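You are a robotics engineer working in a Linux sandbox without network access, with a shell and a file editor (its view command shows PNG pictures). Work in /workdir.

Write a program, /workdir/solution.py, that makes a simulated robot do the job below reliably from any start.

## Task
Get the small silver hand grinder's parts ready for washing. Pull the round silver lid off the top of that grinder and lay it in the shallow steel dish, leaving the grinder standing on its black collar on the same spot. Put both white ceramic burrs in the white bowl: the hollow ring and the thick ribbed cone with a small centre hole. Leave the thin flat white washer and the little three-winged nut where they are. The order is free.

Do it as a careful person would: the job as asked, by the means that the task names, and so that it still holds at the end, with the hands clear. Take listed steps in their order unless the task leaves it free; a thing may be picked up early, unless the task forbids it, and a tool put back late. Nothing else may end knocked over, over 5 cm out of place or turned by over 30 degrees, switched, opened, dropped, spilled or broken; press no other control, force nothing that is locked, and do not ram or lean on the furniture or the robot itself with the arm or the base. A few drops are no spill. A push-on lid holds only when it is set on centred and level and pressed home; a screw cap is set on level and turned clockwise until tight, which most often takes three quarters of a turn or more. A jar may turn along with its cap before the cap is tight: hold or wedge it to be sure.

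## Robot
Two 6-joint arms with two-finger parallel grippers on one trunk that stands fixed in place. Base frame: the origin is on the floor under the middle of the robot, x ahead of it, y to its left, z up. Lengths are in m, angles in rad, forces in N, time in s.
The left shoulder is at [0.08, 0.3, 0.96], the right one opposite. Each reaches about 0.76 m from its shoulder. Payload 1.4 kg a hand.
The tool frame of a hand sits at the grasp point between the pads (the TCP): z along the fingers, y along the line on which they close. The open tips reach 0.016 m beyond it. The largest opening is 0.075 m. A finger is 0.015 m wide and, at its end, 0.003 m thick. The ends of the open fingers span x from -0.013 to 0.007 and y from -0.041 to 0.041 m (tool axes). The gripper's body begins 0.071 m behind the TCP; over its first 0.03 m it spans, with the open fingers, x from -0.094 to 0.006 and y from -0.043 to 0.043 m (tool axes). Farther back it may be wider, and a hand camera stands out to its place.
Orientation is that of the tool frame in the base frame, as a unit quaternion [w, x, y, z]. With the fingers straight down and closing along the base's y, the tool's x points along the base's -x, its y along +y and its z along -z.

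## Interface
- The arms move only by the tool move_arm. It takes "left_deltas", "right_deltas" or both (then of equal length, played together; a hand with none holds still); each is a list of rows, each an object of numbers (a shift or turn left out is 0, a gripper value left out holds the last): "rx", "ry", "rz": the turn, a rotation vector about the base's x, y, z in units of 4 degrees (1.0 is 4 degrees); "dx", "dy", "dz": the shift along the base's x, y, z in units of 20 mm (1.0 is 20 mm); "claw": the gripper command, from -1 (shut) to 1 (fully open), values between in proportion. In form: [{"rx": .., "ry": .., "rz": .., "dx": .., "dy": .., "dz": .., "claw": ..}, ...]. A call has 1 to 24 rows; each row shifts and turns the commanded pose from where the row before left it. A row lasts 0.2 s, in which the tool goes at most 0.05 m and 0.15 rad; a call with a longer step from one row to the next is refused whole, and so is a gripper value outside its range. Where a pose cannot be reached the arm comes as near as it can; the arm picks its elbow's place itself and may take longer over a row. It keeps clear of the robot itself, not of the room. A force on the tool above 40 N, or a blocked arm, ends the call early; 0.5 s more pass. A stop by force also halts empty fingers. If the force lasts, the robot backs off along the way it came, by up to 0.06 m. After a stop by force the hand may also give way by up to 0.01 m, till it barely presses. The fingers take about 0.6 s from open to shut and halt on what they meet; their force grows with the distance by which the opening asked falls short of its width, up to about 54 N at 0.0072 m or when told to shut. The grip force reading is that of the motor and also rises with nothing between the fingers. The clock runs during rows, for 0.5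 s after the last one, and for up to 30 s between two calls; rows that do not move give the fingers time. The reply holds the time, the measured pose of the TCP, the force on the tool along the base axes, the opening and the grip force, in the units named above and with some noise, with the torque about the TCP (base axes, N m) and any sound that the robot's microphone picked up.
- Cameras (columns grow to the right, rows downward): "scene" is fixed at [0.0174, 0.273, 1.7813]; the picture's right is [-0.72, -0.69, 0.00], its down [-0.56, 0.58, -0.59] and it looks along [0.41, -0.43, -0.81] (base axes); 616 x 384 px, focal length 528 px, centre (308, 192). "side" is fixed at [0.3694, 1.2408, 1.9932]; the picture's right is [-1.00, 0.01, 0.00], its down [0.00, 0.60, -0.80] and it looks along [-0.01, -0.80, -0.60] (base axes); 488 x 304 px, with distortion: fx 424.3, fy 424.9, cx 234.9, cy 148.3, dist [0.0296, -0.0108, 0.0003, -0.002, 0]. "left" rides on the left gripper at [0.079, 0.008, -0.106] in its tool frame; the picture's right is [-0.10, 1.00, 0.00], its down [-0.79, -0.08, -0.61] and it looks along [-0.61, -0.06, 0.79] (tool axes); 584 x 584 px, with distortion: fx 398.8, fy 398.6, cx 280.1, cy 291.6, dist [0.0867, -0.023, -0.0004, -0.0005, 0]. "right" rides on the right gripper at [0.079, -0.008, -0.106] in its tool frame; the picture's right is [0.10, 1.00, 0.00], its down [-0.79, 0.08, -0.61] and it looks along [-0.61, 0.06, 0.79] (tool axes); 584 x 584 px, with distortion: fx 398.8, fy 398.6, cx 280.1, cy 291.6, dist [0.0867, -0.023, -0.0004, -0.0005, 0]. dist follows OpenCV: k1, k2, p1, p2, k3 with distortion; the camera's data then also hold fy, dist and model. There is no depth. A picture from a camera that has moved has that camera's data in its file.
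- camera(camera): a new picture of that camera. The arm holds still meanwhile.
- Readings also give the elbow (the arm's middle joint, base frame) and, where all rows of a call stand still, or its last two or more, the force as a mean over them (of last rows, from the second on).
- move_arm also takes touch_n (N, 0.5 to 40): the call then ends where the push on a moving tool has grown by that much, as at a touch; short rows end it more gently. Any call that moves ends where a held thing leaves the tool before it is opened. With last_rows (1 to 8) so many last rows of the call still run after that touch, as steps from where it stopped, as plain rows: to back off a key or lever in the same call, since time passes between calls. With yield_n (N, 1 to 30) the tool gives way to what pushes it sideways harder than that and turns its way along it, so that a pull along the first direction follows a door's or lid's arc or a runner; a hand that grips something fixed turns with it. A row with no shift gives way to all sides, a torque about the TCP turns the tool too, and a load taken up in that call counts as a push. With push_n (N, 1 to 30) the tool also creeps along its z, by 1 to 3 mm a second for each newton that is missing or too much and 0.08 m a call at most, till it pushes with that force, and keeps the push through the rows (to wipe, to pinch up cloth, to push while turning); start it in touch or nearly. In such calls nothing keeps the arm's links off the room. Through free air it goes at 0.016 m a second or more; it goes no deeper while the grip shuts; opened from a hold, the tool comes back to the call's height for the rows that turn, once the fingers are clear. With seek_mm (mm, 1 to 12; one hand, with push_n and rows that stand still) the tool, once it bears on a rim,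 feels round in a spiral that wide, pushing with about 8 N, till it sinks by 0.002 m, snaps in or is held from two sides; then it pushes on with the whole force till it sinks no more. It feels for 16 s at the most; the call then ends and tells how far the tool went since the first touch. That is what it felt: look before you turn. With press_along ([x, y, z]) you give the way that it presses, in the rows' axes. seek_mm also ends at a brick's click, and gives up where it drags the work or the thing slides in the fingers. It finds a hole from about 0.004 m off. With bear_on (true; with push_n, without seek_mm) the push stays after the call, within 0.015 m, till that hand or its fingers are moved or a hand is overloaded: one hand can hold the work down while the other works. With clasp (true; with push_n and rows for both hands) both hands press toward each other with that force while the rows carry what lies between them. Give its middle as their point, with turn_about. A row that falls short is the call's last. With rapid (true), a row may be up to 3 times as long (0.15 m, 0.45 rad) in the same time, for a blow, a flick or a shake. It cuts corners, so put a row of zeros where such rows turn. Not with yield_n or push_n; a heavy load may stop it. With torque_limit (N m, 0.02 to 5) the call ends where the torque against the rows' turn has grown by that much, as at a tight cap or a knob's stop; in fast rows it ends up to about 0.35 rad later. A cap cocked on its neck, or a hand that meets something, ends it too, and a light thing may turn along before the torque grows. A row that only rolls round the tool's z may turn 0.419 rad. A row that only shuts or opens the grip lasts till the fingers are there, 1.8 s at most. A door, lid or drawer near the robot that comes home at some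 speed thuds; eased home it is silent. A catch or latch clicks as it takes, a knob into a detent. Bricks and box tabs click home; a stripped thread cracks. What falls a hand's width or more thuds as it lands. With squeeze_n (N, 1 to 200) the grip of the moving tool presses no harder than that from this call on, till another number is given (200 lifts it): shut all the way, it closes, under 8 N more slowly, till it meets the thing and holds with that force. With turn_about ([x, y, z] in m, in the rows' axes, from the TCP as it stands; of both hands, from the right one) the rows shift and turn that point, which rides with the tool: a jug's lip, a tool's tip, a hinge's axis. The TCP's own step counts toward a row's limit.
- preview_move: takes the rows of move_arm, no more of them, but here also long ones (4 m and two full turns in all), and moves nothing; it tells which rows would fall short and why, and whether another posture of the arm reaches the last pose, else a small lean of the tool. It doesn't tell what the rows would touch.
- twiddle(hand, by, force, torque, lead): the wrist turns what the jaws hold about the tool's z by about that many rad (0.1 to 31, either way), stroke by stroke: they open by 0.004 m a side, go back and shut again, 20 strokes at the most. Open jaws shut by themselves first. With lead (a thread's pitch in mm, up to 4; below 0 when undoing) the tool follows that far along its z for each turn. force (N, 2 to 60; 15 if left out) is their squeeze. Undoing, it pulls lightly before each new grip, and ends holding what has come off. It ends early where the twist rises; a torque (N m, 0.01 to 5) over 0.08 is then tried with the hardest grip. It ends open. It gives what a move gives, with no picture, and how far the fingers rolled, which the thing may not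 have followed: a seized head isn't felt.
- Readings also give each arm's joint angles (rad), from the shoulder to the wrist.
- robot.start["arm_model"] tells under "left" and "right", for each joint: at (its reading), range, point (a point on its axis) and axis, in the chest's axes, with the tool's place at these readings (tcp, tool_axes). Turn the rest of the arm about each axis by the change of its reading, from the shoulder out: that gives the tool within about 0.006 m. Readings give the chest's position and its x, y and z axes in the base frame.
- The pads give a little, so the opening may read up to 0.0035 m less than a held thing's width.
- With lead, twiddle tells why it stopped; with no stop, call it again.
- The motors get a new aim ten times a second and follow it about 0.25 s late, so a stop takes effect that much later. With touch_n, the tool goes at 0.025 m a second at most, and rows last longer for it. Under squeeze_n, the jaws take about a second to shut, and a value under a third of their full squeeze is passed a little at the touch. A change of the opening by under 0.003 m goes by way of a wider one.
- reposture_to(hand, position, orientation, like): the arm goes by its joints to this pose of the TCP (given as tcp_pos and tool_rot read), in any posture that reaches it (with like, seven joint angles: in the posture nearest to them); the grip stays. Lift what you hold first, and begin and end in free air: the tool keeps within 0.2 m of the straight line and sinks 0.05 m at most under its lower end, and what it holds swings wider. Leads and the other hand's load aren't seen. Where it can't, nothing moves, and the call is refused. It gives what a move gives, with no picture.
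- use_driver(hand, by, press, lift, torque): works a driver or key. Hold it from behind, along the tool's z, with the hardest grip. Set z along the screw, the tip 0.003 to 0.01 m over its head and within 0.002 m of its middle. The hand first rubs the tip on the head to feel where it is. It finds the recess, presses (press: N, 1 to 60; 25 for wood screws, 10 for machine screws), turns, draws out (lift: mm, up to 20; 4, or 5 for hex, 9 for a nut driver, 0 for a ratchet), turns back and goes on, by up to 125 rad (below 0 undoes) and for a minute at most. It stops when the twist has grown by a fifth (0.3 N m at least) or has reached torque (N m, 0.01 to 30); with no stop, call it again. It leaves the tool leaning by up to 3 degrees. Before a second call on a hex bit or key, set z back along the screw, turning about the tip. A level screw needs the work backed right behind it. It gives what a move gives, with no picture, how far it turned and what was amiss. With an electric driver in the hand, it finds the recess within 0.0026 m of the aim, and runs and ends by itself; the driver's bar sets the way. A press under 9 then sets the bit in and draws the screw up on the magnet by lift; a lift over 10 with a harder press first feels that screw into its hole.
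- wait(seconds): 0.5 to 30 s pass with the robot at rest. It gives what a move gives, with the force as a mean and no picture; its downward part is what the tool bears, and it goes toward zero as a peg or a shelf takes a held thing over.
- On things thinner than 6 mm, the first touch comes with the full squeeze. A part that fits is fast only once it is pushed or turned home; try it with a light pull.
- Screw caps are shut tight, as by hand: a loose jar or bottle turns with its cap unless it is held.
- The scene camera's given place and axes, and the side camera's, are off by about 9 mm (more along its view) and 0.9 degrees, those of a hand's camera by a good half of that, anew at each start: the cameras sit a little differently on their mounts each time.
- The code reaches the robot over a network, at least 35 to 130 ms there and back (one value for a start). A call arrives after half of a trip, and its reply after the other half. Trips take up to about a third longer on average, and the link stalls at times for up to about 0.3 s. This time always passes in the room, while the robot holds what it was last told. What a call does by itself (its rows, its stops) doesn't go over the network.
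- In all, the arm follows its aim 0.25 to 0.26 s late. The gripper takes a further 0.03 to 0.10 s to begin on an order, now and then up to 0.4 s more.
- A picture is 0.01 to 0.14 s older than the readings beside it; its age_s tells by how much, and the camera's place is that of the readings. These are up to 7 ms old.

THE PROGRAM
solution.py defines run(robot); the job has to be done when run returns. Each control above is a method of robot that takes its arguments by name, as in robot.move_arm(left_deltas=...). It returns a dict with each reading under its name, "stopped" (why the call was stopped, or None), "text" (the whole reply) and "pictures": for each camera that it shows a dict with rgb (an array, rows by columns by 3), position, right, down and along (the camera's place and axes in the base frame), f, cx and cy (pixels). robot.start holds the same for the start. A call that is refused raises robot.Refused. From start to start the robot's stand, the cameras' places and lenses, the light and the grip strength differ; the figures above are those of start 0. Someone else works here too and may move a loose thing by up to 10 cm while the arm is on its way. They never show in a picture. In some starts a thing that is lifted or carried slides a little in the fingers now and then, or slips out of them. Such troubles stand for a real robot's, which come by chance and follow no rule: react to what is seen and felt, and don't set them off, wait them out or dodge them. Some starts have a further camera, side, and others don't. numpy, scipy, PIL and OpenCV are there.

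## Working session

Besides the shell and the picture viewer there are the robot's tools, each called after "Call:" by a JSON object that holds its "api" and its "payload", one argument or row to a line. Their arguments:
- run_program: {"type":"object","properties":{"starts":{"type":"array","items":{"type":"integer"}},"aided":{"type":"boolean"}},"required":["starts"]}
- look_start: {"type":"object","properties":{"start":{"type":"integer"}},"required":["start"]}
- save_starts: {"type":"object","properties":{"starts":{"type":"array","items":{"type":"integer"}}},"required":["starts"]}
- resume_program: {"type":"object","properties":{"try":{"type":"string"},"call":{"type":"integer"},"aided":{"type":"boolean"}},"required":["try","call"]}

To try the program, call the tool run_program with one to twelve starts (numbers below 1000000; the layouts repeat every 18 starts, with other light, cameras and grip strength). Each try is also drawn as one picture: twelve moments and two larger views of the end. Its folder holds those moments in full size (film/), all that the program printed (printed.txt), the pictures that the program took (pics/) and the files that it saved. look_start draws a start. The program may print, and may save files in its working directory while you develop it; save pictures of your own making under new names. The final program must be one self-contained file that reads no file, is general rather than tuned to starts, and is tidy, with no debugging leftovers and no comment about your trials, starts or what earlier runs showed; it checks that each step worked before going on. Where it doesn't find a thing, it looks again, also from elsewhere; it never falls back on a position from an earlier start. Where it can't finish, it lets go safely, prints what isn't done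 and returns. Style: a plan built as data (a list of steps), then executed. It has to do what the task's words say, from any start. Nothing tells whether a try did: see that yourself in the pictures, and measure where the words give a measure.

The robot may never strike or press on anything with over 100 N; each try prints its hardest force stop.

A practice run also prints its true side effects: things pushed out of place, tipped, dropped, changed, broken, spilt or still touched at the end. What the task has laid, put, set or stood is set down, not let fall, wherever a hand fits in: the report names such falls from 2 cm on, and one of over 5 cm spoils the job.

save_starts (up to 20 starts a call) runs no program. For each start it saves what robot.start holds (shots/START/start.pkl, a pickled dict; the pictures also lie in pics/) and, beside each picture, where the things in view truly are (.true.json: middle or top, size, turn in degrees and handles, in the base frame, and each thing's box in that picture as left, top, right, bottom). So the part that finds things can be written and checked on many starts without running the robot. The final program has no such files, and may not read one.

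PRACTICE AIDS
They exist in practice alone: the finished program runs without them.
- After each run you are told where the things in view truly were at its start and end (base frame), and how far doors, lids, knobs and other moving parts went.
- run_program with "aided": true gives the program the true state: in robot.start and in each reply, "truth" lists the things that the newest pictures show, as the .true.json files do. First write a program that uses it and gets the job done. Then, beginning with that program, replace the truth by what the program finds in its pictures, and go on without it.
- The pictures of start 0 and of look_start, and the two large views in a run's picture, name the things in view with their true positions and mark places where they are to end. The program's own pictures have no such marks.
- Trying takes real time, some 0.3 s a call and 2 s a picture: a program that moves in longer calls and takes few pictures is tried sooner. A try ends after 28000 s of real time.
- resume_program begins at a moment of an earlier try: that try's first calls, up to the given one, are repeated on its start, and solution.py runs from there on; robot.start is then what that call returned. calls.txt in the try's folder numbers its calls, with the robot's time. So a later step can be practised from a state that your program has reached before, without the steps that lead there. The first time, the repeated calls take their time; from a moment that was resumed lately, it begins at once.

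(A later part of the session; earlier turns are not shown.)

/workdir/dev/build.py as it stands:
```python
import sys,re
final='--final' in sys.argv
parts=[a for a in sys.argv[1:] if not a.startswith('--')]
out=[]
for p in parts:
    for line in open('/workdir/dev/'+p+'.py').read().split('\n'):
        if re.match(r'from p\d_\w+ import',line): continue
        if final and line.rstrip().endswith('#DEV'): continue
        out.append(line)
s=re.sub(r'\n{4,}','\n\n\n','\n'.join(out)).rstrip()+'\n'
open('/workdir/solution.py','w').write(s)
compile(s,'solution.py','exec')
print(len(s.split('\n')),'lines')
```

```bash
cd /workdir/dev; wc -l p1_vision.py p2_world.py p3_arm.py p4_job.py logger.py build.py; cat drop.txt; cat p4_job.py
```

```text
  374 p1_vision.py
  183 p2_world.py
  183 p3_arm.py
  741 p4_job.py
  127 logger.py
   13 build.py
 1621 total
ring 1-2 r
cone 2 r
lid 1-2 r
from p3_arm import *  #DEV


def cloud(*parts):
    """Points all over convex parts, each given by its corners in mm."""
    points = np.vstack([np.linspace(a, b, int(np.linalg.norm(np.subtract(a, b)) / 2) + 2)
                        for part in parts for a, b in combinations(part, 2)])
    corners = np.vstack(parts)
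    return np.vstack([corners, points[np.unique(np.rint(points / 6), axis=0, return_index=True)[1]]]) * MM


# Cuts through a finger: x of its back edge, z there and at its straight edge, and its thickness.
CUTS = ((-7, 12, 16, 3), (-29, -14, -14, 8), (-45, -32, -32, 16), (-88, -54, -54, 23))
FINGER_CLOUD = cloud(*[[(x, y, z) for back, z_back, z_edge, thick in pair for x, z in ((back, z_back), (7, z_edge)) for y in (0, thick)]
                       for pair in zip(CUTS, CUTS[1:])])
TIP = np.array([7, 0, 16]) * MM


def palm_cloud(lens):
    housing = np.array(list(product((-11, 11), (-11, 11), (-24, 0)))) @ turn([0, -37.5 * DEG, 0]).T
    return cloud(list(product((-94, 6), (-43, 43), (-66, -88))), list(product((-72, -16), (-26, 26), (-88, -200))),
                 [(0, 0, -118), lens / MM + [0, 0, -12]], housing + lens / MM)


# How a thing is taken: the point of the pads on its axis, the height of the tips over its foot, its width and the squeeze.
Grip = namedtuple('Grip', 'pad tips width squeeze')
GRIPS = {'ring': Grip(np.array([1, 0, 7]) * MM, 3 * MM, 38 * MM, 20),
         'cone': Grip(np.array([1, 0, 7]) * MM, 3 * MM, 28 * MM, 20),
         'lid': Grip(np.array([1, 0, 7]) * MM, 3 * MM, 47 * MM, 25),
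         'grinder': Grip(np.array([1, 0, 11]) * MM, 45 * MM, 46.5 * MM, 200)}
LID_FOOT = 93 * MM          # on the grinder
PULL_GRIP = Grip(np.array([7, 0, 10.5]) * MM, LID_FOOT + 5.3 * MM, 47 * MM, 200)    # lower, the tips pinch the body too
HOLD_PITCH = 65 * DEG       # steeper, the holding fingers stand in the way of the pulling ones
SKIM = 10 * MM              # how high the grinder is carried
GAP = 14 * MM               # how much wider than a thing the fingers are opened for it
BERTH = 0.04                # the room kept on long moves, over which the readings' error changes
HOVER, CLEAR, NEAR = 0.07, 0.045, 0.025   # counted back along the fingers: the first look, the straight stretch, the last look


def gripping(grip, foot, yaw, pitch):
    axes = leaning(*np.broadcast_arrays(yaw, pitch))
    return pose_of(foot - (axes @ grip.pad) * [1, 1, 0] + UP * (grip.tips - (axes @ TIP)[..., 2:]), axes)


def grid(*ranges):
    return [axis.ravel() for axis in np.meshgrid(*ranges)]


def heading(way):
    return np.arctan2(way[..., 1], way[..., 0])


def narrowed(room, measure):
    """Rooms cut down to a further measure, which is taken only where there is some room left."""
    room, good = room.copy(), np.flatnonzero(room > 0)
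    for some in np.array_split(good, len(good) // 300 + 1) if len(good) else ():
        room[some] = np.minimum(room[some], measure(some))
    return room


def cheapest(poses, costs, judge, enough):
    """The pose with the most room less cost, and that merit. judge() gives the room at some poses."""
    best, merit = None, -np.inf
    for some in np.array_split(np.argsort(costs), len(costs) // 120 + 1):
        if enough - costs[some[0]] <= merit:
            break
        room = np.minimum(judge(poses[some]), enough)
        merits = np.where(room > 2 * MM, room - costs[some], -np.inf)
        if merits.max() > merit:
            best, merit = poses[some[merits.argmax()]], merits.max()
    return best, merit


def toll(room):
    return np.where(room > 3 * MM, (0.015 / np.clip(room, 3 * MM, 0.03)) ** 2, np.inf)


class Job:
    """What the robot knows and does. The left hand holds the grinder, the right one pulls its lid."""

    def __init__(self, robot):
        self.left, self.right = self.arms = [Arm(robot, name, self.hear) for name in ('left', 'right')]
        self.world = World([arm.eye for arm in self.arms])
        self.palms = {arm: palm_cloud(arm.eye.told[0]) for arm in self.arms}
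        self.looked = {arm: arm.read for arm in self.arms}
        self.wood = []          # spots seen to be on the table
        self.loads = {}         # for a hand, the name of what it holds and the pose of that in the tool frame
        self.inside = {}        # for a thing, the vessel that it lies in
        self.lost = set()       # things that got away and have not been seen since
        self.unsure = set()     # things that are not where the pictures could confirm them
        self.lid_on = True
        self.higher = 0.0       # how much higher the lid is taken since it has held fast
        self.home = None        # the grinder's pose before it was touched
        self.away = False       # whether it has been carried off from there

    def hear(self, reply):
        for arm in self.arms:
            arm.note(reply)
        for arm, (name, _) in list(self.loads.items()):
            if arm.opening < 0.008:
                self.lose(name, self.held_pose(arm)[:3, 3])
                del self.loads[arm]
                raise Trouble(f'the {name} has slipped from the {arm.name} hand')

    def lose(self, name, place):
        self.world.put(name, np.r_[place[:2], TABLE], (0.03, 0.03, MM))
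        self.world.known.discard(name)
        self.lost.add(name)

    def holder(self, name):
        return next((arm for arm, load in self.loads.items() if load[0] == name), None)

    def free_arms(self, spot):
        return sorted(set(self.arms) - set(self.loads), key=lambda arm: np.linalg.norm(spot - arm.links.points[0]))

    # Seeing

    def masked(self, arm, picture):
        view = View(picture)
        for part in both_fingers(FINGER, arm.opening) + [GRIPPER]:
            view.hide(arm.eye.from_tool(part))
        if arm in self.loads:
            if self.loads[arm][0] != 'grinder':
                self.watch_load(arm, view)
            view.hide(arm.eye.from_tool(self.load_cloud(arm)))
        return view

    def take_in(self, pictures, wanted):
        """Updates the world from a picture of each of some hands."""
        world, views = self.world, {}
        for arm, picture in pictures.items():
            views[arm.eye] = self.masked(arm, picture)
            read = pose_of(*arm.eye.reading(views[arm.eye]))
            way, swing = np.linalg.norm(difference(self.looked[arm], read).reshape(2, 3), axis=1)
            self.looked[arm], across = read, read[:3, 1]
            world.loosen(arm.name, np.diag(np.repeat([MM + 0.02 * way + 0.005 * swing, 0.3 * DEG + 0.04 * way + 0.035 * swing], 3)))
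            world.loosen(arm.name, np.r_[cross(across, read[:3, :3] @ [0.044, 0, 0.24]), across][None] * 0.7 * DEG)
        away = [name for name, _ in self.loads.values() if name not in wanted] + list(self.inside)
        seen = world.study(views, wanted, away)
        for arm in self.arms:
            arm.error = world[arm.name]
        LOG.looked(self, list(pictures)[-1], None, seen)  #DEV
        return seen

    def look(self, arm, *wanted):
        self.picture = arm.photo()
        return self.take_in({arm: self.picture}, wanted)

    def watch_load(self, arm, view):
        """Measures how far a small thing has slid down in the fingers."""
        name, pose = self.loads[arm]
        shape, (axis, foot) = self.world.shapes[name], (np.linalg.inv(pose_of(*arm.eye.mount)) @ pose)[:3, 2:].T
        fits = [Sighting(view, shape, foot - slide * MM * axis, axis) for slide in (0, 4, 8)]
        fit = max(fits, key=lambda fit: fit.score() - 15 * np.linalg.norm(fit.foot - foot))
        if fit.score() > 0.5:
            rise = np.linalg.lstsq(np.c_[fit.x[:3], -axis], foot + axis * shape.height / 2, rcond=None)[0][1]
            self.loads[arm] = name, shifted(pose, pose[:3, 2] * rise)
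            print('   slid', name, round(fit.score(), 2), round(rise * 1e3, 1))  #DEV

    def seek(self, name):
        """Looks for a thing from one place after another, first where it was and then all over the table."""
        spots = [self.world[name]] * 3 if name in self.world.known | self.lost else []
        spots += [np.r_[TABLE_MIDDLE + [x, y], TABLE] for x, y in ((0, 0.1), (0, -0.1), (-0.1, 0.25), (-0.1, -0.25))]
        for count, spot in enumerate(spots):
            if count == len(spots) - 4:
                self.world.forget(name)
            arm = (self.free_arms(spot) or [self.right])[-(count == 1)]
            yaw = heading(arm.outward(spot)) + (-1) ** (count // 2) * 20 * DEG
            try:
                self.travel(arm, self.within_reach(arm, pose_of(spot + turn(UP * yaw) @ [-0.07, 0, 0.15], leaning(yaw, 20 * DEG))))
            except NoWay:
                continue
            if arm not in self.loads:
                arm.claw(WIDEST)
            found = name in self.look(arm, name)
            self.travel(arm, self.rest(arm))
            if found:
                self.lost.discard(name)
                return True
        return False

    def contains(self, arm, vessel, name):
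        """Looks down into a vessel, and tells whether a thing is to be seen in it."""
        def within(feet):
            return (np.abs((feet - fit.foot) @ fit.axis - 0.008) < 0.015) & (np.linalg.norm(cross(feet - fit.foot, fit.axis), axis=1) < 0.028)

        spot = self.world[vessel]
        poses = pose_of(spot + UP * 0.11, leaning(np.full(5, heading(arm.outward(spot))), np.arange(20, 41, 5) * DEG))
        self.travel(arm, self.within_reach(arm, poses[np.minimum(arm.slack(poses), 0.008).argmax()]))
        fit = self.look(arm, vessel).get(vessel)
        if not fit:
            return False
        view = self.masked(arm, self.picture)
        if name in HOLES:
            score = hole_depth(view, fit.foot + 0.021 * fit.axis, fit.axis, HOLES[name])
        else:
            score = max([face.score() for face in search(view, RING_FACE, fit.axis, within, 4)], default=0)
        print('   contains', name, round(float(score), 2))  #DEV
        return score > 0.48

    def lid_shows(self):
        """Whether the hand that holds the grinder sees the lid on top of it."""
        picture = self.left.photo()
        self.watch_grinder(picture)
        axis, foot = (np.linalg.inv(pose_of(*self.left.eye.mount)) @ self.loads[self.left][1])[:3, 2:].T
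        view = View(picture)
        clear = [view.snap(*LID_EDGE.outline(foot + proud * axis, axis)[:2], 8)[2].mean() for proud in (0, 4 * MM)]
        print('   lid edge', np.round(clear, 2))  #DEV
        return max(clear) > 0.55

    def watch_grinder(self, picture):
        """Measures how the grinder sits in the holding hand."""
        view, pose, mount = View(picture), self.loads[self.left][1], pose_of(*self.left.eye.mount)
        fits = []
        for swing, slide in product((0, -7, 7, -14, 14), (0, -5, 5, -10, 10, -16)):
            guess = np.linalg.inv(mount) @ pose_of(0, turn([0, swing * DEG, 0])) @ pose @ pose_of(UP * slide * MM, np.eye(3))
            fits.append(Sighting(view, HELD_GRINDER, guess[:3, 3], guess[:3, 2]))
            if fits[-1].score() > 0.7:
                break
        fit = max(fits, key=Sighting.score)
        if fit.score() > 0.45:
            self.loads[self.left] = 'grinder', self.in_hand(fit.match(self.standing), pose)
        now = self.held_pose(self.left)  #DEV
        print('   held %.2f' % fit.score(), len(fits), 'in hand', fmt(difference(self.first_hold, self.loads[self.left][1])), 'foot', np.round((now[:3, 3] - self.home[:3, 3]) * 1e3, 1), 'tilt', np.round(now[:2, 2] / DEG, 2), LOG.true('grinder'))  #DEV
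        return fit.score() > 0.45

    def in_hand(self, fit, guess):
        """A pose in the left tool's frame, shifted and tilted onto a sighting."""
        place, axes = self.left.eye.mount
        return pose_of(place + axes @ fit.foot, turn(cross(guess[:3, 2], axes @ fit.axis)) @ guess[:3, :3])

    def gauge_grinder(self):
        """The held grinder's shift and tilt from how it stood, measured against the picture that was taken then."""
        arm, picture, mount = self.left, self.left.photo(), pose_of(*self.left.eye.mount)
        guess = difference(np.eye(4), np.linalg.inv(self.home_camera) @ moved(arm.read, self.home_error) @ mount)
        camera = self.home_camera @ moved(np.eye(4), self.backdrop.locate(View(picture), guess))
        arm.error = difference(arm.read, camera @ np.linalg.inv(mount))
        print('   backdrop', fmt(arm.error - self.home_error), 'lead', fmt(arm.lead - self.home_lead))  #DEV
        self.watch_grinder(picture)
        return difference(self.home, self.held_pose(arm))

    # Planning

    def held_pose(self, arm):
        return arm.pose @ self.loads[arm][1]

    def holding(self, poses):
        """The left hand's poses that bring the grinder into the given ones."""
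        return poses @ np.linalg.inv(self.loads[self.left][1])

    def load_cloud(self, arm):
        name, pose = self.loads[arm]
        return placed(self.world.shapes[name].solid(np.array([MM, 0, 0]), UP) - [MM, 0, 0], pose)

    def hand_cloud(self, arm, opening):
        return np.vstack(both_fingers(FINGER_CLOUD, opening) + [self.palms[arm]])

    def room(self, arm, poses, opening, ignore=()):
        """For each pose, the least distance from the hand and its load to the table, the things and the other hand."""
        world, other = self.world, self.arms[arm is self.left]
        points = self.hand_cloud(arm, opening)
        bonus = np.zeros(len(points))
        if arm in self.loads:
            load = self.load_cloud(arm)
            points, bonus = np.vstack([points, load]), np.r_[bonus, np.full(len(load), 4 * MM)]
        points = placed(points, poses)
        room = np.inf if 'table' in ignore else 0.7 * (placed(self.palms[arm], poses)[..., 2].min(1) - TABLE)
        held = {name: self.held_pose(each)[:3, 3] for each, (name, _) in self.loads.items()}
        for name in world.known - set(ignore) - set(self.loads.get(arm, ())[:1]):
            foot = held.get(name, world[name])
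            if name in self.inside:
                foot = world[self.inside[name]] + UP * world.shapes[self.inside[name]].wall
            room = np.minimum(room, (world.shapes[name].distance(points - foot) + bonus).min(1))
        if other.name not in ignore:
            tree = cKDTree(placed(self.hand_cloud(other, other.opening), other.pose))
            room = np.minimum(room, tree.query(points, distance_upper_bound=BERTH)[0].min(1))
        return room

    def way_in(self, arm, poses, opening, ignore=()):
        """The room and the arm's slack on the last stretch to each pose, whichever is less."""
        room = np.full(len(poses), np.inf)
        for back in (0, CLEAR, 0.015, 0.03):
            room = narrowed(room, lambda some: arm.slack(backed(poses[some], back)) + 0.05 * back)
            room = narrowed(room, lambda some: self.room(arm, backed(poses[some], back), opening, ignore) + 0.05 * back)
< truncated lines 296-443 >
...       return
                seen = self.look(arm, name)
                if np.linalg.norm(self.world[name] - spot) > 0.012 or (opening and name not in seen):
                    break
            self.withdraw(arm, HOVER - back)
            goal = None
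        raise Trouble(f'the {arm.name} hand does not come to rest at the {name}')

    def withdraw(self, arm, distance=HOVER):
        """Backs out along the fingers."""
        straight = backed(arm.pose, distance - HOVER + CLEAR)
        arm.move(straight, self.within_reach(arm, backed(straight, HOVER - CLEAR)), stride=0.01)

    def grasp(self, arm, name, grip, pose):
        """Shuts the fingers on a thing that has the given pose in the tool frame."""
        opening = arm.opening
        arm.claw(0, squeeze_n=grip.squeeze)
        print('  grasp', name, arm.opening)  #DEV
        if not (0.01 if name in self.world.fallen else grip.width - 0.005) < arm.opening < grip.width + 0.002:
            arm.claw(opening)
            self.withdraw(arm)
            raise Trouble(f'the {name} is not between the fingers')
        self.loads[arm] = name, shifted(pose, [0, -pose[1, 3], 0])

    def release(self, arm, opening):
        name = self.loads[arm][0]
        self.world.put(name, self.held_pose(arm)[:3, 3], (0.004, 0.004, 0.002))
        del self.loads[arm]
        arm.claw(opening)

    def stow(self, arm):
        """Takes an empty hand out of the way, unless it is so already."""
        if arm not in self.loads and np.linalg.norm(difference(arm.pose, self.rest(arm))[:3]) > 0.04:
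            if self.room(arm, arm.pose[None], arm.opening)[0] < 0.02 or arm.pose[2, 3] < TABLE + 0.05:
                self.withdraw(arm)
            self.travel(arm, self.rest(arm))
            arm.claw(WIDEST)
            self.look(arm)

    def carry(self, way):
        """Takes the grinder along a way, upright and just clear of the table."""
        arm = self.left
        for part in np.split(way, np.arange(1, len(way), 5)):
            poses = self.holding(shifted(part, UP * SKIM))
            arm.move(*poses, stride=0.008)
            self.settle(arm, poses[-1], np.array([5, 5, 3]) * MM)
            self.look(arm)
            self.watch_grinder(self.picture)

    def pick(self, name, vessel):
        """Takes up a thing with the hand that gets at it best and also reaches its vessel."""
        def merit(arm):
            spot = self.world[vessel] + UP * 0.02
            reach = arm.slack(pose_of(spot, leaning(np.full(5, heading(arm.outward(spot))), np.arange(10, 51, 10) * DEG))).max()
            return self.choose_grip(arm, name)[1] - (reach < 0)

        arm, grip = max(self.free_arms(self.world[name]), key=merit), GRIPS[name]
        self.stow(self.arms[arm is self.left])
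        self.approach(arm, name, lambda: self.choose_grip(arm, name)[0], grip.width + GAP, np.array([2, 2.5, 1.5]) * MM)
        arm.photo()  #DEV
        self.grasp(arm, name, grip, np.linalg.inv(arm.pose) @ pose_of(self.world[name], np.eye(3)))
        arm.move(shifted(arm.pose, UP * 0.012), stride=0.008)
        self.withdraw(arm, HOVER - 0.01)
        return arm

    def set_down(self, arm):
        """Puts a load that cannot go where it belongs on the nearest free spot of the table."""
        spots = self.held_pose(arm)[:3, 3] * [1, 1, 0] + np.stack(grid(*[np.arange(-0.2, 0.21, 0.04)] * 2, TABLE), 1)
        free = np.min([self.world.shapes[name].distance(spots - self.world[name]) for name in self.world.known - {self.loads[arm][0]}], 0)
        for spot in sorted(spots[(free > 0.05) & (self.inland(spots) > 0.04)], key=lambda spot: np.linalg.norm(spot - arm.pose[:3, 3])):
            goal = self.choose_release(arm, spot)[0]
            if goal is not None:
                self.travel(arm, self.lookout(arm, goal))
                self.look(arm)
                arm.move(backed(goal, CLEAR), goal, stride=0.006)
                self.release(arm, arm.opening + 0.008)
                return self.withdraw(arm)

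    def lay(self, arm, vessel):
        name, floor = self.loads[arm][0], UP * self.world.shapes[vessel].wall
        self.approach(arm, vessel, lambda: self.choose_release(arm, self.world[vessel] + floor)[0], None, np.array([3, 3, 4]) * MM)
        arm.photo()  #DEV
        self.release(arm, arm.opening + 0.008)
        self.inside[name] = vessel
        self.withdraw(arm)

    # Steps

    def survey(self):
        """Each hand finds its camera's mount from its own fingers, and looks over the table's near edge and then across it."""
        near, needed = {}, {'bowl', 'grinder', 'dish', 'ring', 'cone'}
        for arm in self.arms:
            steep, views, openings = leaning(0, 12 * DEG), [], []
            arm.move(pose_of(np.r_[arm.pose[:2, 3], 1.05], steep), pose_of(np.r_[self.rest(arm)[:2, 3], 1.06], steep))
            for opening in (0.038, WIDEST):
                arm.claw(opening)
                near[arm] = arm.photo()
                views.append(View(near[arm]))
                openings.append(arm.opening)
            fit = arm.eye.calibrate(views, openings)
            print('  calibrated', fit)  #DEV
            arm.move(self.rest(arm))
        for pictures in ({arm: arm.photo() for arm in self.arms}, near):
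            self.take_in(pictures, (needed | {'cup', 'washer'}) - self.world.known)
            self.wood += [self.world.wood(arm.eye, self.masked(arm, picture)) for arm, picture in pictures.items()]
        for name in needed - self.world.known:
            self.seek(name)

    def put_away(self, name, vessel):
        if name in self.lost:
            over = np.linalg.norm(self.world[name] - self.world[vessel]) < 0.09
            arm = self.free_arms(self.world[vessel])[0]
            landed = over and self.contains(arm, vessel, name)
            self.stow(arm)
            self.world.fallen.add(name)
            if landed or not self.seek(name) and over:
                self.inside[name] = vessel
                self.lost.discard(name)
                self.unsure |= set() if landed else {name}
                return
        for each in (name, vessel):
            if each not in self.world.known and not self.seek(each):
                raise Trouble(f'the {each} is not to be seen')
        arm = self.holder(name) or self.pick(name, vessel)
        self.lay(arm, vessel)
        if not self.contains(arm, vessel, name):
            self.lose(name, self.world[self.inside.pop(name)])
            raise Trouble(f'the {name} is not to be seen in the {vessel}')

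    def hold_grinder(self):
        arm, grip = self.left, GRIPS['grinder']
        self.stow(self.right)
        if 'grinder' not in self.world.known and not self.seek('grinder'):
            raise Trouble('the grinder is not to be seen')
        self.approach(arm, 'grinder', self.choose_hold, WIDEST, np.array([1.5, 1.5, 2.5]) * MM)
        fit = self.look(arm, 'grinder').get('grinder')
        if not fit or np.linalg.norm(self.world['grinder'] - self.way[0][:3, 3]) > 0.012:
            raise Trouble('the grinder is not between the fingers')
        self.standing = fit = Sighting(View(self.picture), HELD_GRINDER, fit.foot, fit.axis)
        view = self.masked(arm, self.picture)
        for part in both_fingers(FINGER, grip.width) + both_fingers(FINGER, 0.06):
            view.hide(arm.eye.from_tool(part))
        view.hide(SHAPES['grinder'].solid(fit.foot, fit.axis), 10)
        self.backdrop = Backdrop(view, fit.foot, fit.axis)
        self.way = shifted(self.way, self.world['grinder'] - self.way[0][:3, 3])
        self.home = self.way[0]
        pose = self.in_hand(fit, np.linalg.inv(arm.pose) @ self.home)
        hand = self.home @ np.linalg.inv(pose)
        self.home_error, self.home_camera = difference(arm.read, hand), hand @ pose_of(*arm.eye.mount)
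        self.first_hold = pose  #DEV
        self.grasp(arm, 'grinder', grip, pose)
        self.home_lead = arm.lead
        print('  home error', fmt(self.home_error - arm.error), 'lead', fmt(self.home_lead))  #DEV
        self.away = True

    def pull_lid(self):
        holder, arm, world = self.left, self.right, self.world

        def locate(fit):
            place, axes = arm.eye.pose(fit.view, arm.error)
            self.lid_spot = place + axes @ (fit.foot + LID_FOOT * fit.axis)
            return self.lid_spot - LID_FOOT * UP

        def parted():
            return (np.linalg.inv(self.held_pose(holder)) @ self.held_pose(arm))[2, 3]

        def choose():
            pose = gripping(PULL_GRIP, world['grinder'] + UP * self.higher, *self.pull)
            room = self.room(arm, pose[None], opening, ['grinder'])[0]
            print('   pull room', round(room * 1e3, 1))  #DEV
            return pose if room > 0 else None

        self.carry(self.way[self.progress():])
        if 'lid' in self.lost and not self.lid_shows():
            return self.uncover()
        opening = PULL_GRIP.width + GAP
        world.put('grinder', self.held_pose(holder)[:3, 3], (0.005, 0.005, 0.004))
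        self.lost.discard('lid')
        self.approach(arm, 'grinder', choose, opening, np.array([1.5, 2, 1]) * MM, locate)
        arm.photo()  #DEV
        self.grasp(arm, 'lid', PULL_GRIP, np.linalg.inv(arm.pose) @ pose_of(self.lid_spot, np.eye(3)))
        seated, lead, level = parted(), arm.lead, {each: each.pose for each in self.arms}
        for _ in range(20):
            for each, rise in ((holder, 0), (arm, 0.006)):
                each.nudge(np.r_[UP * rise, 0.8 * difference(each.pose, level[each])[3:]])
            print('  pull', round((parted() - seated) * 1e3, 1), fmt(difference(level[holder], holder.pose)), fmt(difference(level[arm], arm.pose)), arm.force, holder.force, arm.opening, 'pop' in arm.reply['text'])  #DEV
            if parted() - seated > 0.016:
                break
        arm.wait(0.5)
        if parted() - seated < 0.013:
            self.higher = min(self.higher + 1.5 * MM, 3 * MM)
            arm.nudge(lead - arm.lead)
            del self.loads[arm]
            arm.claw(opening)
            raise Trouble('the lid does not come off')
        arm.move(shifted(level[arm], UP * max(arm.pose[2, 3] - level[arm][2, 3], holder.pose[2, 3] - level[holder][2, 3] + 0.025)), stride=0.008)
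        self.withdraw(arm, HOVER - 0.01)
        holder.move(level[holder], stride=0.004)
        self.uncover()

    def uncover(self):
        self.lid_on, self.world.shapes['grinder'] = False, OPEN_GRINDER
        if self.holder('lid'):
            self.world.known.add('lid')
        elif 'lid' not in self.lost:
            self.lose('lid', self.held_pose(self.left)[:3, 3])

    def progress(self):
        """How far the grinder is along its way."""
        return np.linalg.norm(difference(self.way, self.held_pose(self.left)) * np.repeat([1, 0.1], 3), axis=1).argmin()

    def return_grinder(self):
        self.stow(self.right)
        self.carry(self.way[self.progress()::-1])
        self.away = False

    def stand_grinder(self):
        """The grinder balances on the tip of its shaft: it is let go only when it is plumb, the table bears it,
        and the arm's joints are as relaxed as before they took its weight, so that the hand does not spring away."""
        arm = self.left
        self.gauge_grinder()
        for tries in range(12):
            goal = self.holding(self.home)
            arm.move(goal, stride=0.003)
            for nudges in range(8):
                miss = difference(self.held_pose(arm), self.home)
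                if np.linalg.norm(miss[3:5]) < 0.4 * DEG and miss[2] > -1.5 * MM:
                    break
                arm.nudge(0.7 * difference(arm.pose, goal))
            print('  level', nudges, fmt(-miss))  #DEV
            arm.nudge(self.home_lead - arm.lead)
            arm.wait(0.7)
            miss = self.gauge_grinder()
            if np.linalg.norm(miss[3:5]) < (0.6 + 0.08 * tries) * DEG and miss[2] < (0.8 + 0.15 * tries) * MM:
                break
        p0 = arm.pose  #DEV
        self.release(arm, WIDEST)
        arm.wait(1.5)
        print('  RELEASED', tries, fmt(miss), 'jump', fmt(difference(p0, arm.pose)))  #DEV
        self.withdraw(arm)
        self.unsure.add('grinder')
        if 'grinder' in self.look(arm, 'grinder') and np.linalg.norm(self.world['grinder'] - self.home[:3, 3]) < 0.02:
            self.unsure.remove('grinder')

    def recover(self):
        """Lets what was stopped come to rest, and takes the empty hands out of the way."""
        self.left.wait(1.5)
        for arm in self.arms:
            self.stow(arm)

    def give_up(self):
        for arm, (name, _) in list(self.loads.items()):
            if name != 'grinder':
                self.set_down(arm)
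                self.stow(arm)

    def finish(self):
        if self.holder('grinder'):
            arm = self.left
            self.unsure.add('grinder')
            arm.move(shifted(arm.pose, UP * (self.home[2, 3] - self.held_pose(arm)[2, 3])), stride=0.003)
            self.release(arm, WIDEST)
        for arm in self.arms:
            self.stow(arm)


def fmt(d): return np.round(d * np.repeat([1e3, 1 / DEG], 3), 1)  #DEV


Step = namedtuple('Step', 'words due action')
PLAN = [
    Step('find the things', lambda job: not job.wood, Job.survey),
    Step('put the ring burr in the bowl', lambda job: 'ring' not in job.inside, lambda job: job.put_away('ring', 'bowl')),
    Step('put the cone burr in the bowl', lambda job: 'cone' not in job.inside, lambda job: job.put_away('cone', 'bowl')),
    Step('hold the grinder', lambda job: job.lid_on and not job.holder('grinder'), Job.hold_grinder),
    Step('pull the lid off', lambda job: job.lid_on and job.holder('grinder'), Job.pull_lid),
    Step('lay the lid in the dish', lambda job: job.holder('lid') or not (job.lid_on or job.loads or 'lid' in job.inside),
         lambda job: job.put_away('lid', 'dish')),
    Step('bring the grinder back', lambda job: job.holder('grinder') and job.away, Job.return_grinder),
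    Step('stand the grinder on its spot', lambda job: job.holder('grinder') and not job.away, Job.stand_grinder),
]
ROUNDS, ATTEMPTS = 3, 2


def run(robot):
    def attempt(action):
        try:
            action(job)
            return True
        except (Trouble, robot.Refused) as trouble:
            print(f'Trouble: {trouble}.')
            return False

    job = Job(robot)
    job = LOG.job(job)  #DEV
    for step in PLAN * ROUNDS:
        if LOG.skips(step.words): continue  #DEV
        for _ in range(ATTEMPTS):
            if step.due(job): LOG.step(job, step.words)  #DEV
            if not step.due(job) or attempt(step.action):
                break
            any(attempt(Job.recover) for _ in range(3))
        else:
            attempt(Job.give_up)
    attempt(Job.finish)
    for step in PLAN:
        if step.due(job):
            print(f'Not done: {step.words}.')
    for name in sorted(job.unsure):
        print(f'Not confirmed: that the {name} is where it belongs.')
```

```bash
cd /workdir/dev; cat p3_arm.py
```

```text
from p2_world import *  #DEV


# Poses are 4 x 4 matrices, and most functions take a stack of them as well.
def pose_of(place, axes):
    pose = np.zeros(np.broadcast_shapes(np.shape(place)[:-1], np.shape(axes)[:-2]) + (4, 4))
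    pose[..., :3, :3], pose[..., :3, 3], pose[..., 3, 3] = axes, place, 1
    return pose


def placed(points, pose):
    return points @ np.swapaxes(pose[..., :3, :3], -1, -2) + pose[..., None, :3, 3]


def shifted(pose, shift):
    return pose_of(pose[..., :3, 3] + shift, pose[..., :3, :3])


def backed(pose, distance):
    return shifted(pose, -distance * pose[..., :3, 2])


def leaning(yaw, pitch):
    """Tool axes with the pads closing level and the fingers leaning forward from straight down by pitch."""
    return turn(np.multiply.outer(yaw, UP)) @ turn(np.multiply.outer(pitch, [0, -1, 0])) @ np.diag([-1.0, 1, -1])


def difference(first, second):
    """The shift and the turn that lead from one pose to another."""
    return np.concatenate([second[..., :3, 3] - first[..., :3, 3],
                           angle(second[..., :3, :3] @ np.swapaxes(first[..., :3, :3], -1, -2))], -1)


def moved(pose, change):
    return pose_of(pose[..., :3, 3] + change[..., :3], turn(change[..., 3:]) @ pose[..., :3, :3])


def track(poses, stride):
    """Poses along the straight lines through the given ones, no more than a stride apart."""
    stack = [poses[0][None]]
    for first, second in zip(poses, poses[1:]):
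        change = difference(first, second)
        count = int(max(np.linalg.norm(change[:3]), 0.25 * np.linalg.norm(change[3:])) / stride) + 1
        stack.append(moved(first, np.outer(np.arange(1, count + 1) / count, change)))
    return np.concatenate(stack)


class Trouble(Exception):
    """A step did not work."""


class NoWay(Trouble):
    """No move was found for it."""


class Linkage:
    """The kinematics of one arm."""

    def __init__(self, model, chest, chest_axes):
        self.used = [low < high for low, high in model['range']]
        self.rest, self.range = np.array(model['at'])[self.used], np.array(model['range'])[self.used]
        self.points = chest + np.array(model['point'])[self.used] @ chest_axes
        self.ways = unit(np.array(model['axis'])[self.used] @ chest_axes)
        self.tool = pose_of(chest + np.array(model['tcp']) @ chest_axes, turn(angle((np.array(model['tool_axes']) @ chest_axes).T)))

    def limits(self, elbow, margin):
        low, high = (self.range + [margin, -margin]).T
        return np.r_[low[:2], elbow, low[3:]], high

    def forward(self, joints):
        """The tool's poses, and how they change with each joint."""
        frame, points, ways = np.eye(4), [], []
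        for point, way, change in zip(self.points, self.ways, (joints - self.rest).T):
            axes = turn(np.multiply.outer(change, way))
            frame = frame @ pose_of(point - axes @ point, axes)
            points.append(frame[..., :3, :3] @ point + frame[..., :3, 3])
            ways.append(frame[..., :3, :3] @ way)
        frame, ways = frame @ self.tool, np.array(ways)
        return frame, np.moveaxis(np.concatenate([cross(ways, frame[..., :3, 3] - points), ways], -1), 0, -1)

    def inverse(self, poses, joints):
        """Joint angles for a stack of poses, and by how much they miss."""
        weight, joints = np.repeat([1, 0.2], 3), np.tile(joints, (len(poses), 1))
        for _ in range(12):
            here, slopes = self.forward(joints)
            miss, slopes = difference(here, poses) * weight, np.swapaxes(slopes, 1, 2) * weight
            step = np.linalg.solve(slopes @ np.swapaxes(slopes, 1, 2) + 5e-5 * np.eye(6), slopes @ miss[..., None])[..., 0]
            step /= np.maximum(np.abs(step).max(1, keepdims=True) / 0.5, 1)
            joints = np.clip(joints + step, *self.limits(0.3, -0.2))
        return joints, np.linalg.norm(miss, axis=1)


class Arm:
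    """One arm. Its poses are true ones: the readings corrected by what the cameras have shown."""

    FRICTION = np.array([3, 10, 10, 6, 3, 3]) * 1e-3    # how far a moving joint trails its aim
    SLANT = np.array([0, 0.6, 1.2, 0.9, np.pi / 2, 0])  # a working posture, to start the search for others from

    def __init__(self, robot, name, hear):
        self.robot, self.name, self.hear, start = robot, name, hear, robot.start
        self.links = Linkage(start['arm_model'][name], np.array(start['chest position']), np.array(start['chest axes']))
        self.note(start)
        self.aim, self.error, self.trend = self.read, np.zeros(6), np.zeros(6)
        self.eye = Eye(name, start['pictures'][name], self.read[:3, 3], self.read[:3, :3])

    def note(self, reply):
        w, x, y, z = reply[self.name + '_tool_rot']
        self.read = pose_of(reply[self.name + '_tcp_pos'], Rotation.from_quat([x, y, z, w]).as_matrix())
        self.joints = np.array(reply[self.name + '_joint angles'])[self.links.used]
        self.opening, self.reply = reply[self.name + '_gripper_width'], reply
        self.force = np.array(reply[self.name + '_wrist_force'])  #DEV

    @property
    def pose(self):
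        return moved(self.read, self.error)

    @property
    def lead(self):
        """How far the aim lies beyond the hand, which is how hard the soft joints pull."""
        return difference(self.read, self.aim)

    @property
    def drag(self):
        """The part of the lead that the joints' friction takes up."""
        return self.links.forward(self.joints)[1] @ (self.trend * self.FRICTION)

    def outward(self, places):
        return unit((places - self.links.points[0]) * [1, 1, 0])

    def slack(self, poses):
        """Roughly how far the hand could still go from each pose before a joint ends or the elbow is too straight."""
        joints, miss = self.links.inverse(moved(poses, -self.error), self.SLANT)
        low, high = self.links.limits(0.45, 0)
        return 0.07 * np.minimum(joints - low, high - joints).min(1) - miss

    def photo(self):
        picture = self.robot.camera(camera=self.name)['pictures'][self.name]
        self.read = pose_of(*self.eye.reading(View(picture)))
        return picture

    def wait(self, seconds):
        self.hear(self.robot.wait(seconds=seconds))

    def send(self, rows, change, **options):
        """Plays rows that change the aim by so much. A stop puts the aim at the hand, and the end of its reach holds it back."""
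        lead, reply = self.lead, self.robot.move_arm(**{self.name + '_deltas': rows}, **options)
        if 'reach' in reply['text']: print('  REACH', [l for l in reply['text'].split('\n') if 'reach' in l])  #DEV
        self.note(reply)
        self.aim = moved(self.read, lead) if 'out of reach' in reply['text'] else moved(self.aim, change)
        if reply['stopped']:
            self.aim, self.trend = self.read, np.zeros(6)
        self.hear(reply)
        if reply['stopped']:
            raise Trouble(f'the {self.name} arm was stopped ({reply["stopped"]})')

    def move(self, *poses, stride=0.03):
        """Goes through poses in straight lines. Each joint is aimed past its goal by what holds it back."""
        way = track([self.read] + [moved(pose, -self.error) for pose in poses], stride)
        joints = self.links.inverse(way, self.joints)[0]
        slopes, trends = self.links.forward(joints)[1], [self.trend]
        for change in np.diff(joints, axis=0):
            trends.append(np.clip(trends[-1] + change / (0.3 * self.FRICTION), -1, 1))
        leads = (slopes @ (np.array(trends) * self.FRICTION)[..., None])[..., 0]
        aims = track([self.aim, *moved(way, self.lead + leads - leads[0])[1:]], 0.035)
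        self.trend = trends[-1]
        self.steer(aims)
        self.last = difference(poses[-1], self.pose) * np.repeat([1e3, 1 / DEG], 3)  #DEV
        LOG.moved(self)  #DEV

    def nudge(self, change):
        """Shifts the aim alone, whether the hand follows or not."""
        self.trend = np.clip(self.trend + np.linalg.solve(self.links.forward(self.joints)[1], change) / self.FRICTION, -1, 1)
        self.steer(track([self.aim, moved(self.aim, change)], 0.004))

    def steer(self, aims):
        aims = np.concatenate([aims, aims[-1:]])
        steps = difference(aims[:-1], aims[1:]) / np.repeat([0.02, 4 * DEG], 3)
        rows = [dict(zip(('dx', 'dy', 'dz', 'rx', 'ry', 'rz'), step)) for step in steps.tolist()]
        for first in range(0, len(rows), 24):
            self.send(rows[first:first + 24], difference(aims[first], aims[:first + 25][-1]))

    def claw(self, opening, **options):
        self.send([{'claw': float(np.clip(2 * opening / WIDEST - 1, -1, 1))}], np.zeros(6), **options)
```

```bash
cd /workdir/dev; sed -n 285,450p p4_job.py
```

```text
        return room

    def choose_grip(self, arm, name):
        grip, foot = GRIPS[name], self.world[name]
        swing, pitch = grid(np.arange(-84, 85, 6) * DEG, np.arange(10, 56, 3) * DEG)
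        poses = gripping(grip, foot, heading(arm.outward(foot)) + swing, pitch)
        costs = 0.004 * np.abs(swing) + 0.012 * np.abs(pitch - 22 * DEG)
        return cheapest(poses, costs, lambda poses: self.way_in(arm, poses, grip.width + GAP, [name]), 0.02)

    def choose_release(self, arm, floor):
        """A pose from which the load is let go, as level and as close over a spot as the hand can bring it."""
        swing, pitch, ahead, rise = grid(np.arange(-45, 46, 15) * DEG, np.arange(10, 61, 4) * DEG,
                                         np.arange(0, 13, 4) * MM, np.arange(2, 33, 3) * MM)
        yaw = heading(arm.outward(floor)) + swing
        axes = leaning(yaw, pitch)
        load = self.load_cloud(arm) @ np.swapaxes(axes, 1, 2)
        place = floor - load.mean(1) * [1, 1, 0] + np.c_[ahead * np.cos(yaw), ahead * np.sin(yaw), rise - load[..., 2].min(1)]
        tilt = np.arccos(np.clip(axes[:, 2] @ self.loads[arm][1][:3, 2], -1, 1))
        costs = 0.002 * np.abs(swing) + 0.006 * tilt + 0.1 * ahead + 0.25 * rise
        return cheapest(pose_of(place, axes), costs, lambda poses: self.way_in(arm, poses, arm.opening + 0.008), 0.007)

    def inland(self, spots):
        """How far spots lie inside the part of the table that has been seen."""
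        edges = ConvexHull(np.vstack(self.wood)).equations
        return -(spots[:, :2] @ edges[:, :2].T + edges[:, 2]).max(1)

    def choose_hold(self):
        """A grip on the grinder, and the way from there to a place where the other hand can come from the opposite side."""
        left, right, grip = self.left, self.right, GRIPS['grinder']
        steps = np.stack(grid(np.arange(-22, 5), np.arange(-12, 13), np.arange(-22, 5)), 1)
        spots, yaws = self.world['grinder'] + steps * [0.01, 0.01, 0], steps[:, 2] * 5 * DEG
        holds, first = gripping(grip, spots, yaws, HOLD_PITCH), np.flatnonzero(~steps[:, :2].any(1))
        inland = np.where(steps[:, :2].any(1), self.inland(spots) - 0.025, np.inf)
        slack = narrowed(np.where(inland > 0, np.inf, 0), lambda some: 0.5 * left.slack(holds[some]))
        self.loads[left] = 'grinder', np.linalg.inv(holds[0]) @ pose_of(spots[0], np.eye(3))
        room = narrowed(np.where(slack > 0, np.inf, 0), lambda some: self.room(left, holds[some], grip.width, ['right', 'table']))
        del self.loads[left]
        tolls, source = toll(slack) + toll(room) + 0.3 * toll(inland), len(steps)
        a, b = cKDTree(steps).query_pairs(1.8, output_type='ndarray').T
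        prices = np.r_[np.linalg.norm(steps[a] - steps[b], axis=1) * np.maximum(tolls[a], tolls[b]),
                       15 * (tolls[first] + toll(self.way_in(left, holds[first], WIDEST, ['grinder', 'right', 'table'])))]
        graph = coo_matrix((prices, (np.r_[a, first], np.r_[b, np.full(len(first), source)])), (source + 1,) * 2)
        costs, before = dijkstra(graph, False, source, True)
        last, apart, pitch = grid(np.flatnonzero(costs[:-1] < np.inf), np.array([180, 175, 170]) * DEG, np.array([45, 55]) * DEG)
        pulls = gripping(PULL_GRIP, spots[last] + UP * SKIM, yaws[last] + apart, pitch)
        reach = np.where(yaws[last] < -60 * DEG, np.inf, 0)
        for tried in (backed(pulls, CLEAR), shifted(pulls, UP * 0.06)):
            reach = narrowed(reach, lambda some: right.slack(tried[some]))
        costs = costs[last] + 10 * tolls[last] + 30 * toll(reach) + 50 * (np.pi - apart) + 10 * pitch
        if not np.isfinite(costs).any():
            return None
        best = costs.argmin()
        way = [last[best]]
        while before[way[0]] != source:
            way.insert(0, before[way[0]])
        self.way, self.pull = pose_of(spots[way], turn(np.outer(yaws[way], UP))), (yaws[last[best]] + apart[best], pitch[best])
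        print('  pull plan', round(costs[best]), np.round(spots[way[-1]], 3), 'yaws', round(yaws[way[0]] / DEG), round(yaws[way[-1]] / DEG), np.array(self.pull) / DEG, 'reach', round(reach[best], 3), 'slack', np.round(2e3 * slack[way][[0, -1]]), round(2e3 * slack[way].min()), 'room', np.round(1e3 * room[way][[0, -1]]), round(1e3 * room[way].min()), 'inland', round(inland[way[-1]] + 0.025, 3), len(way))  #DEV
        return holds[way[0]]

    # Moving

    @staticmethod
    def within_reach(arm, pose):
        poses = shifted(pose, np.outer(np.arange(0, -0.25, -0.005), arm.outward(pose[:3, 3])))
        return poses[np.minimum(arm.slack(poses), 0.008).argmax()]

    def lookout(self, arm, goal):
        """A pose behind a goal from which to look at it, raised until the hand can safely arrive there."""
        for rise in np.arange(0, 0.05, 0.005):
            pose = self.within_reach(arm, shifted(backed(goal, HOVER), UP * rise))
            if self.room(arm, pose[None], arm.opening)[0] > 0.9 * BERTH:
                break
        return pose

    def rest(self, arm):
        side = 1 if arm is self.left else -1
        return pose_of([0.36, 0.23 * side, 1.12], leaning(-30 * DEG * side, 28 * DEG))

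    def travel(self, arm, goal):
        """Goes to a pose, over the things if they are in the way."""
        start, options = arm.pose, []
        for rise in np.arange(0, 0.2, 0.02):
            top = min(start[2, 3], goal[2, 3]) + rise
            corners = [self.within_reach(arm, shifted(pose, UP * (top - pose[2, 3]))) for pose in (start, goal) if top > pose[2, 3]]
            way = track([start, *corners, goal], 0.012)
            room, count = self.room(arm, way, arm.opening), np.arange(len(way))
            wanted = np.minimum(np.minimum(min(room[0], 0.02) + 0.002 * count, room[-1] + 0.002 * count[::-1]), BERTH)
            slack = arm.slack(way)
            lack = np.max(wanted - room) if slack.min() > min(slack[0], 0) - 3 * MM else np.inf
            options.append((max(lack, 2 * MM), rise, room[2:].min(initial=room[-1]) - min(room[0] - 2 * MM, 0), corners))
            if lack <= 2 * MM:
                break
        lack, rise, least, corners = min(options)
        print('   travel', arm.name, round(lack, 3), rise, round(least, 3))  #DEV
        if lack > 0.012 or least <= 0:
            raise NoWay(f'there is no free way for the {arm.name} arm')
        arm.move(*corners, goal, stride=0.02 if arm in self.loads else 0.03)

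    @staticmethod
    def settle(arm, goal, play, push=0.03):
        """Creeps to a goal against the joints' friction, and gives up where an aim so far beyond it does not help.
        play: what may be missed along the hand, across it and upward."""
        def off():
            return np.abs(difference(arm.pose, goal)[:3] @ turn(UP * heading(goal[:3, 2])) / play).max()

        easy = arm.lead - arm.drag
        for tries in range(10):
            if off() < 1 and min(play) < 2 * MM:
                arm.wait(0.7)
            if off() < 1:
                break
            if np.linalg.norm((arm.lead - easy)[:3]) > push:
                print('  BLOCKED')  #DEV
                arm.nudge(easy - arm.lead)
                break
            miss = difference(arm.pose, goal)
            arm.nudge(miss * min(0.8, 0.004 / np.linalg.norm(miss[:3])))
        print('  settle', tries, np.round(difference(arm.pose, goal)[:3] @ turn(UP * heading(goal[:3, 2])) * -1e3, 1))  #DEV
        return off() < 2

    def approach(self, arm, name, choose, opening, play, locate=None):
        """Brings the hand to a pose at a thing, looking on the way and choosing anew where the thing has moved."""
        goal = None
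        for _ in range(5):
            goal, spot = choose() if goal is None else goal, self.world[name].copy()
            if goal is None:
                raise NoWay(f'the {arm.name} hand cannot get at the {name}')
            print('  goal', name, np.round(goal[:3, 3], 3), 'yaw', round(heading(goal[:3, 2]) / DEG), 'pitch', round(np.arccos(-goal[2, 2]) / DEG))  #DEV
            self.travel(arm, self.lookout(arm, goal))
            if opening and abs(arm.opening - opening) > 3 * MM:
                arm.claw(opening)
            seen = self.look(arm, name)
            if name not in seen:
                self.travel(arm, self.rest(arm))
                if not self.seek(name):
                    raise Trouble(f'the {name} is not to be seen')
                goal = None
                continue
            first, goal, spot = goal, choose(), self.world[name].copy()
            if goal is None or np.linalg.norm(difference(first, goal) * np.repeat([1, 0.1], 3)) > 0.025:
                continue
            for back in (NEAR, 0):
                there = backed(shifted(goal, (locate(seen[name]) if locate and name in seen else self.world[name]) - spot), back)
                arm.move(*([backed(there, CLEAR - NEAR)] if back else []), there, stride=0.008 if back else 0.004)
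                if not self.settle(arm, there, np.maximum(play, 0.15 * back), 0.017 if arm in self.loads and not back else 0.03):
                    break
                if not back:
                    return
                seen = self.look(arm, name)
                if np.linalg.norm(self.world[name] - spot) > 0.012 or (opening and name not in seen):
                    break
            self.withdraw(arm, HOVER - back)
            goal = None
        raise Trouble(f'the {arm.name} hand does not come to rest at the {name}')

    def withdraw(self, arm, distance=HOVER):
        """Backs out along the fingers."""
        straight = backed(arm.pose, distance - HOVER + CLEAR)
        arm.move(straight, self.within_reach(arm, backed(straight, HOVER - CLEAR)), stride=0.01)

    def grasp(self, arm, name, grip, pose):
        """Shuts the fingers on a thing that has the given pose in the tool frame."""
        opening = arm.opening
        arm.claw(0, squeeze_n=grip.squeeze)
        print('  grasp', name, arm.opening)  #DEV
        if not (0.01 if name in self.world.fallen else grip.width - 0.005) < arm.opening < grip.width + 0.002:
```

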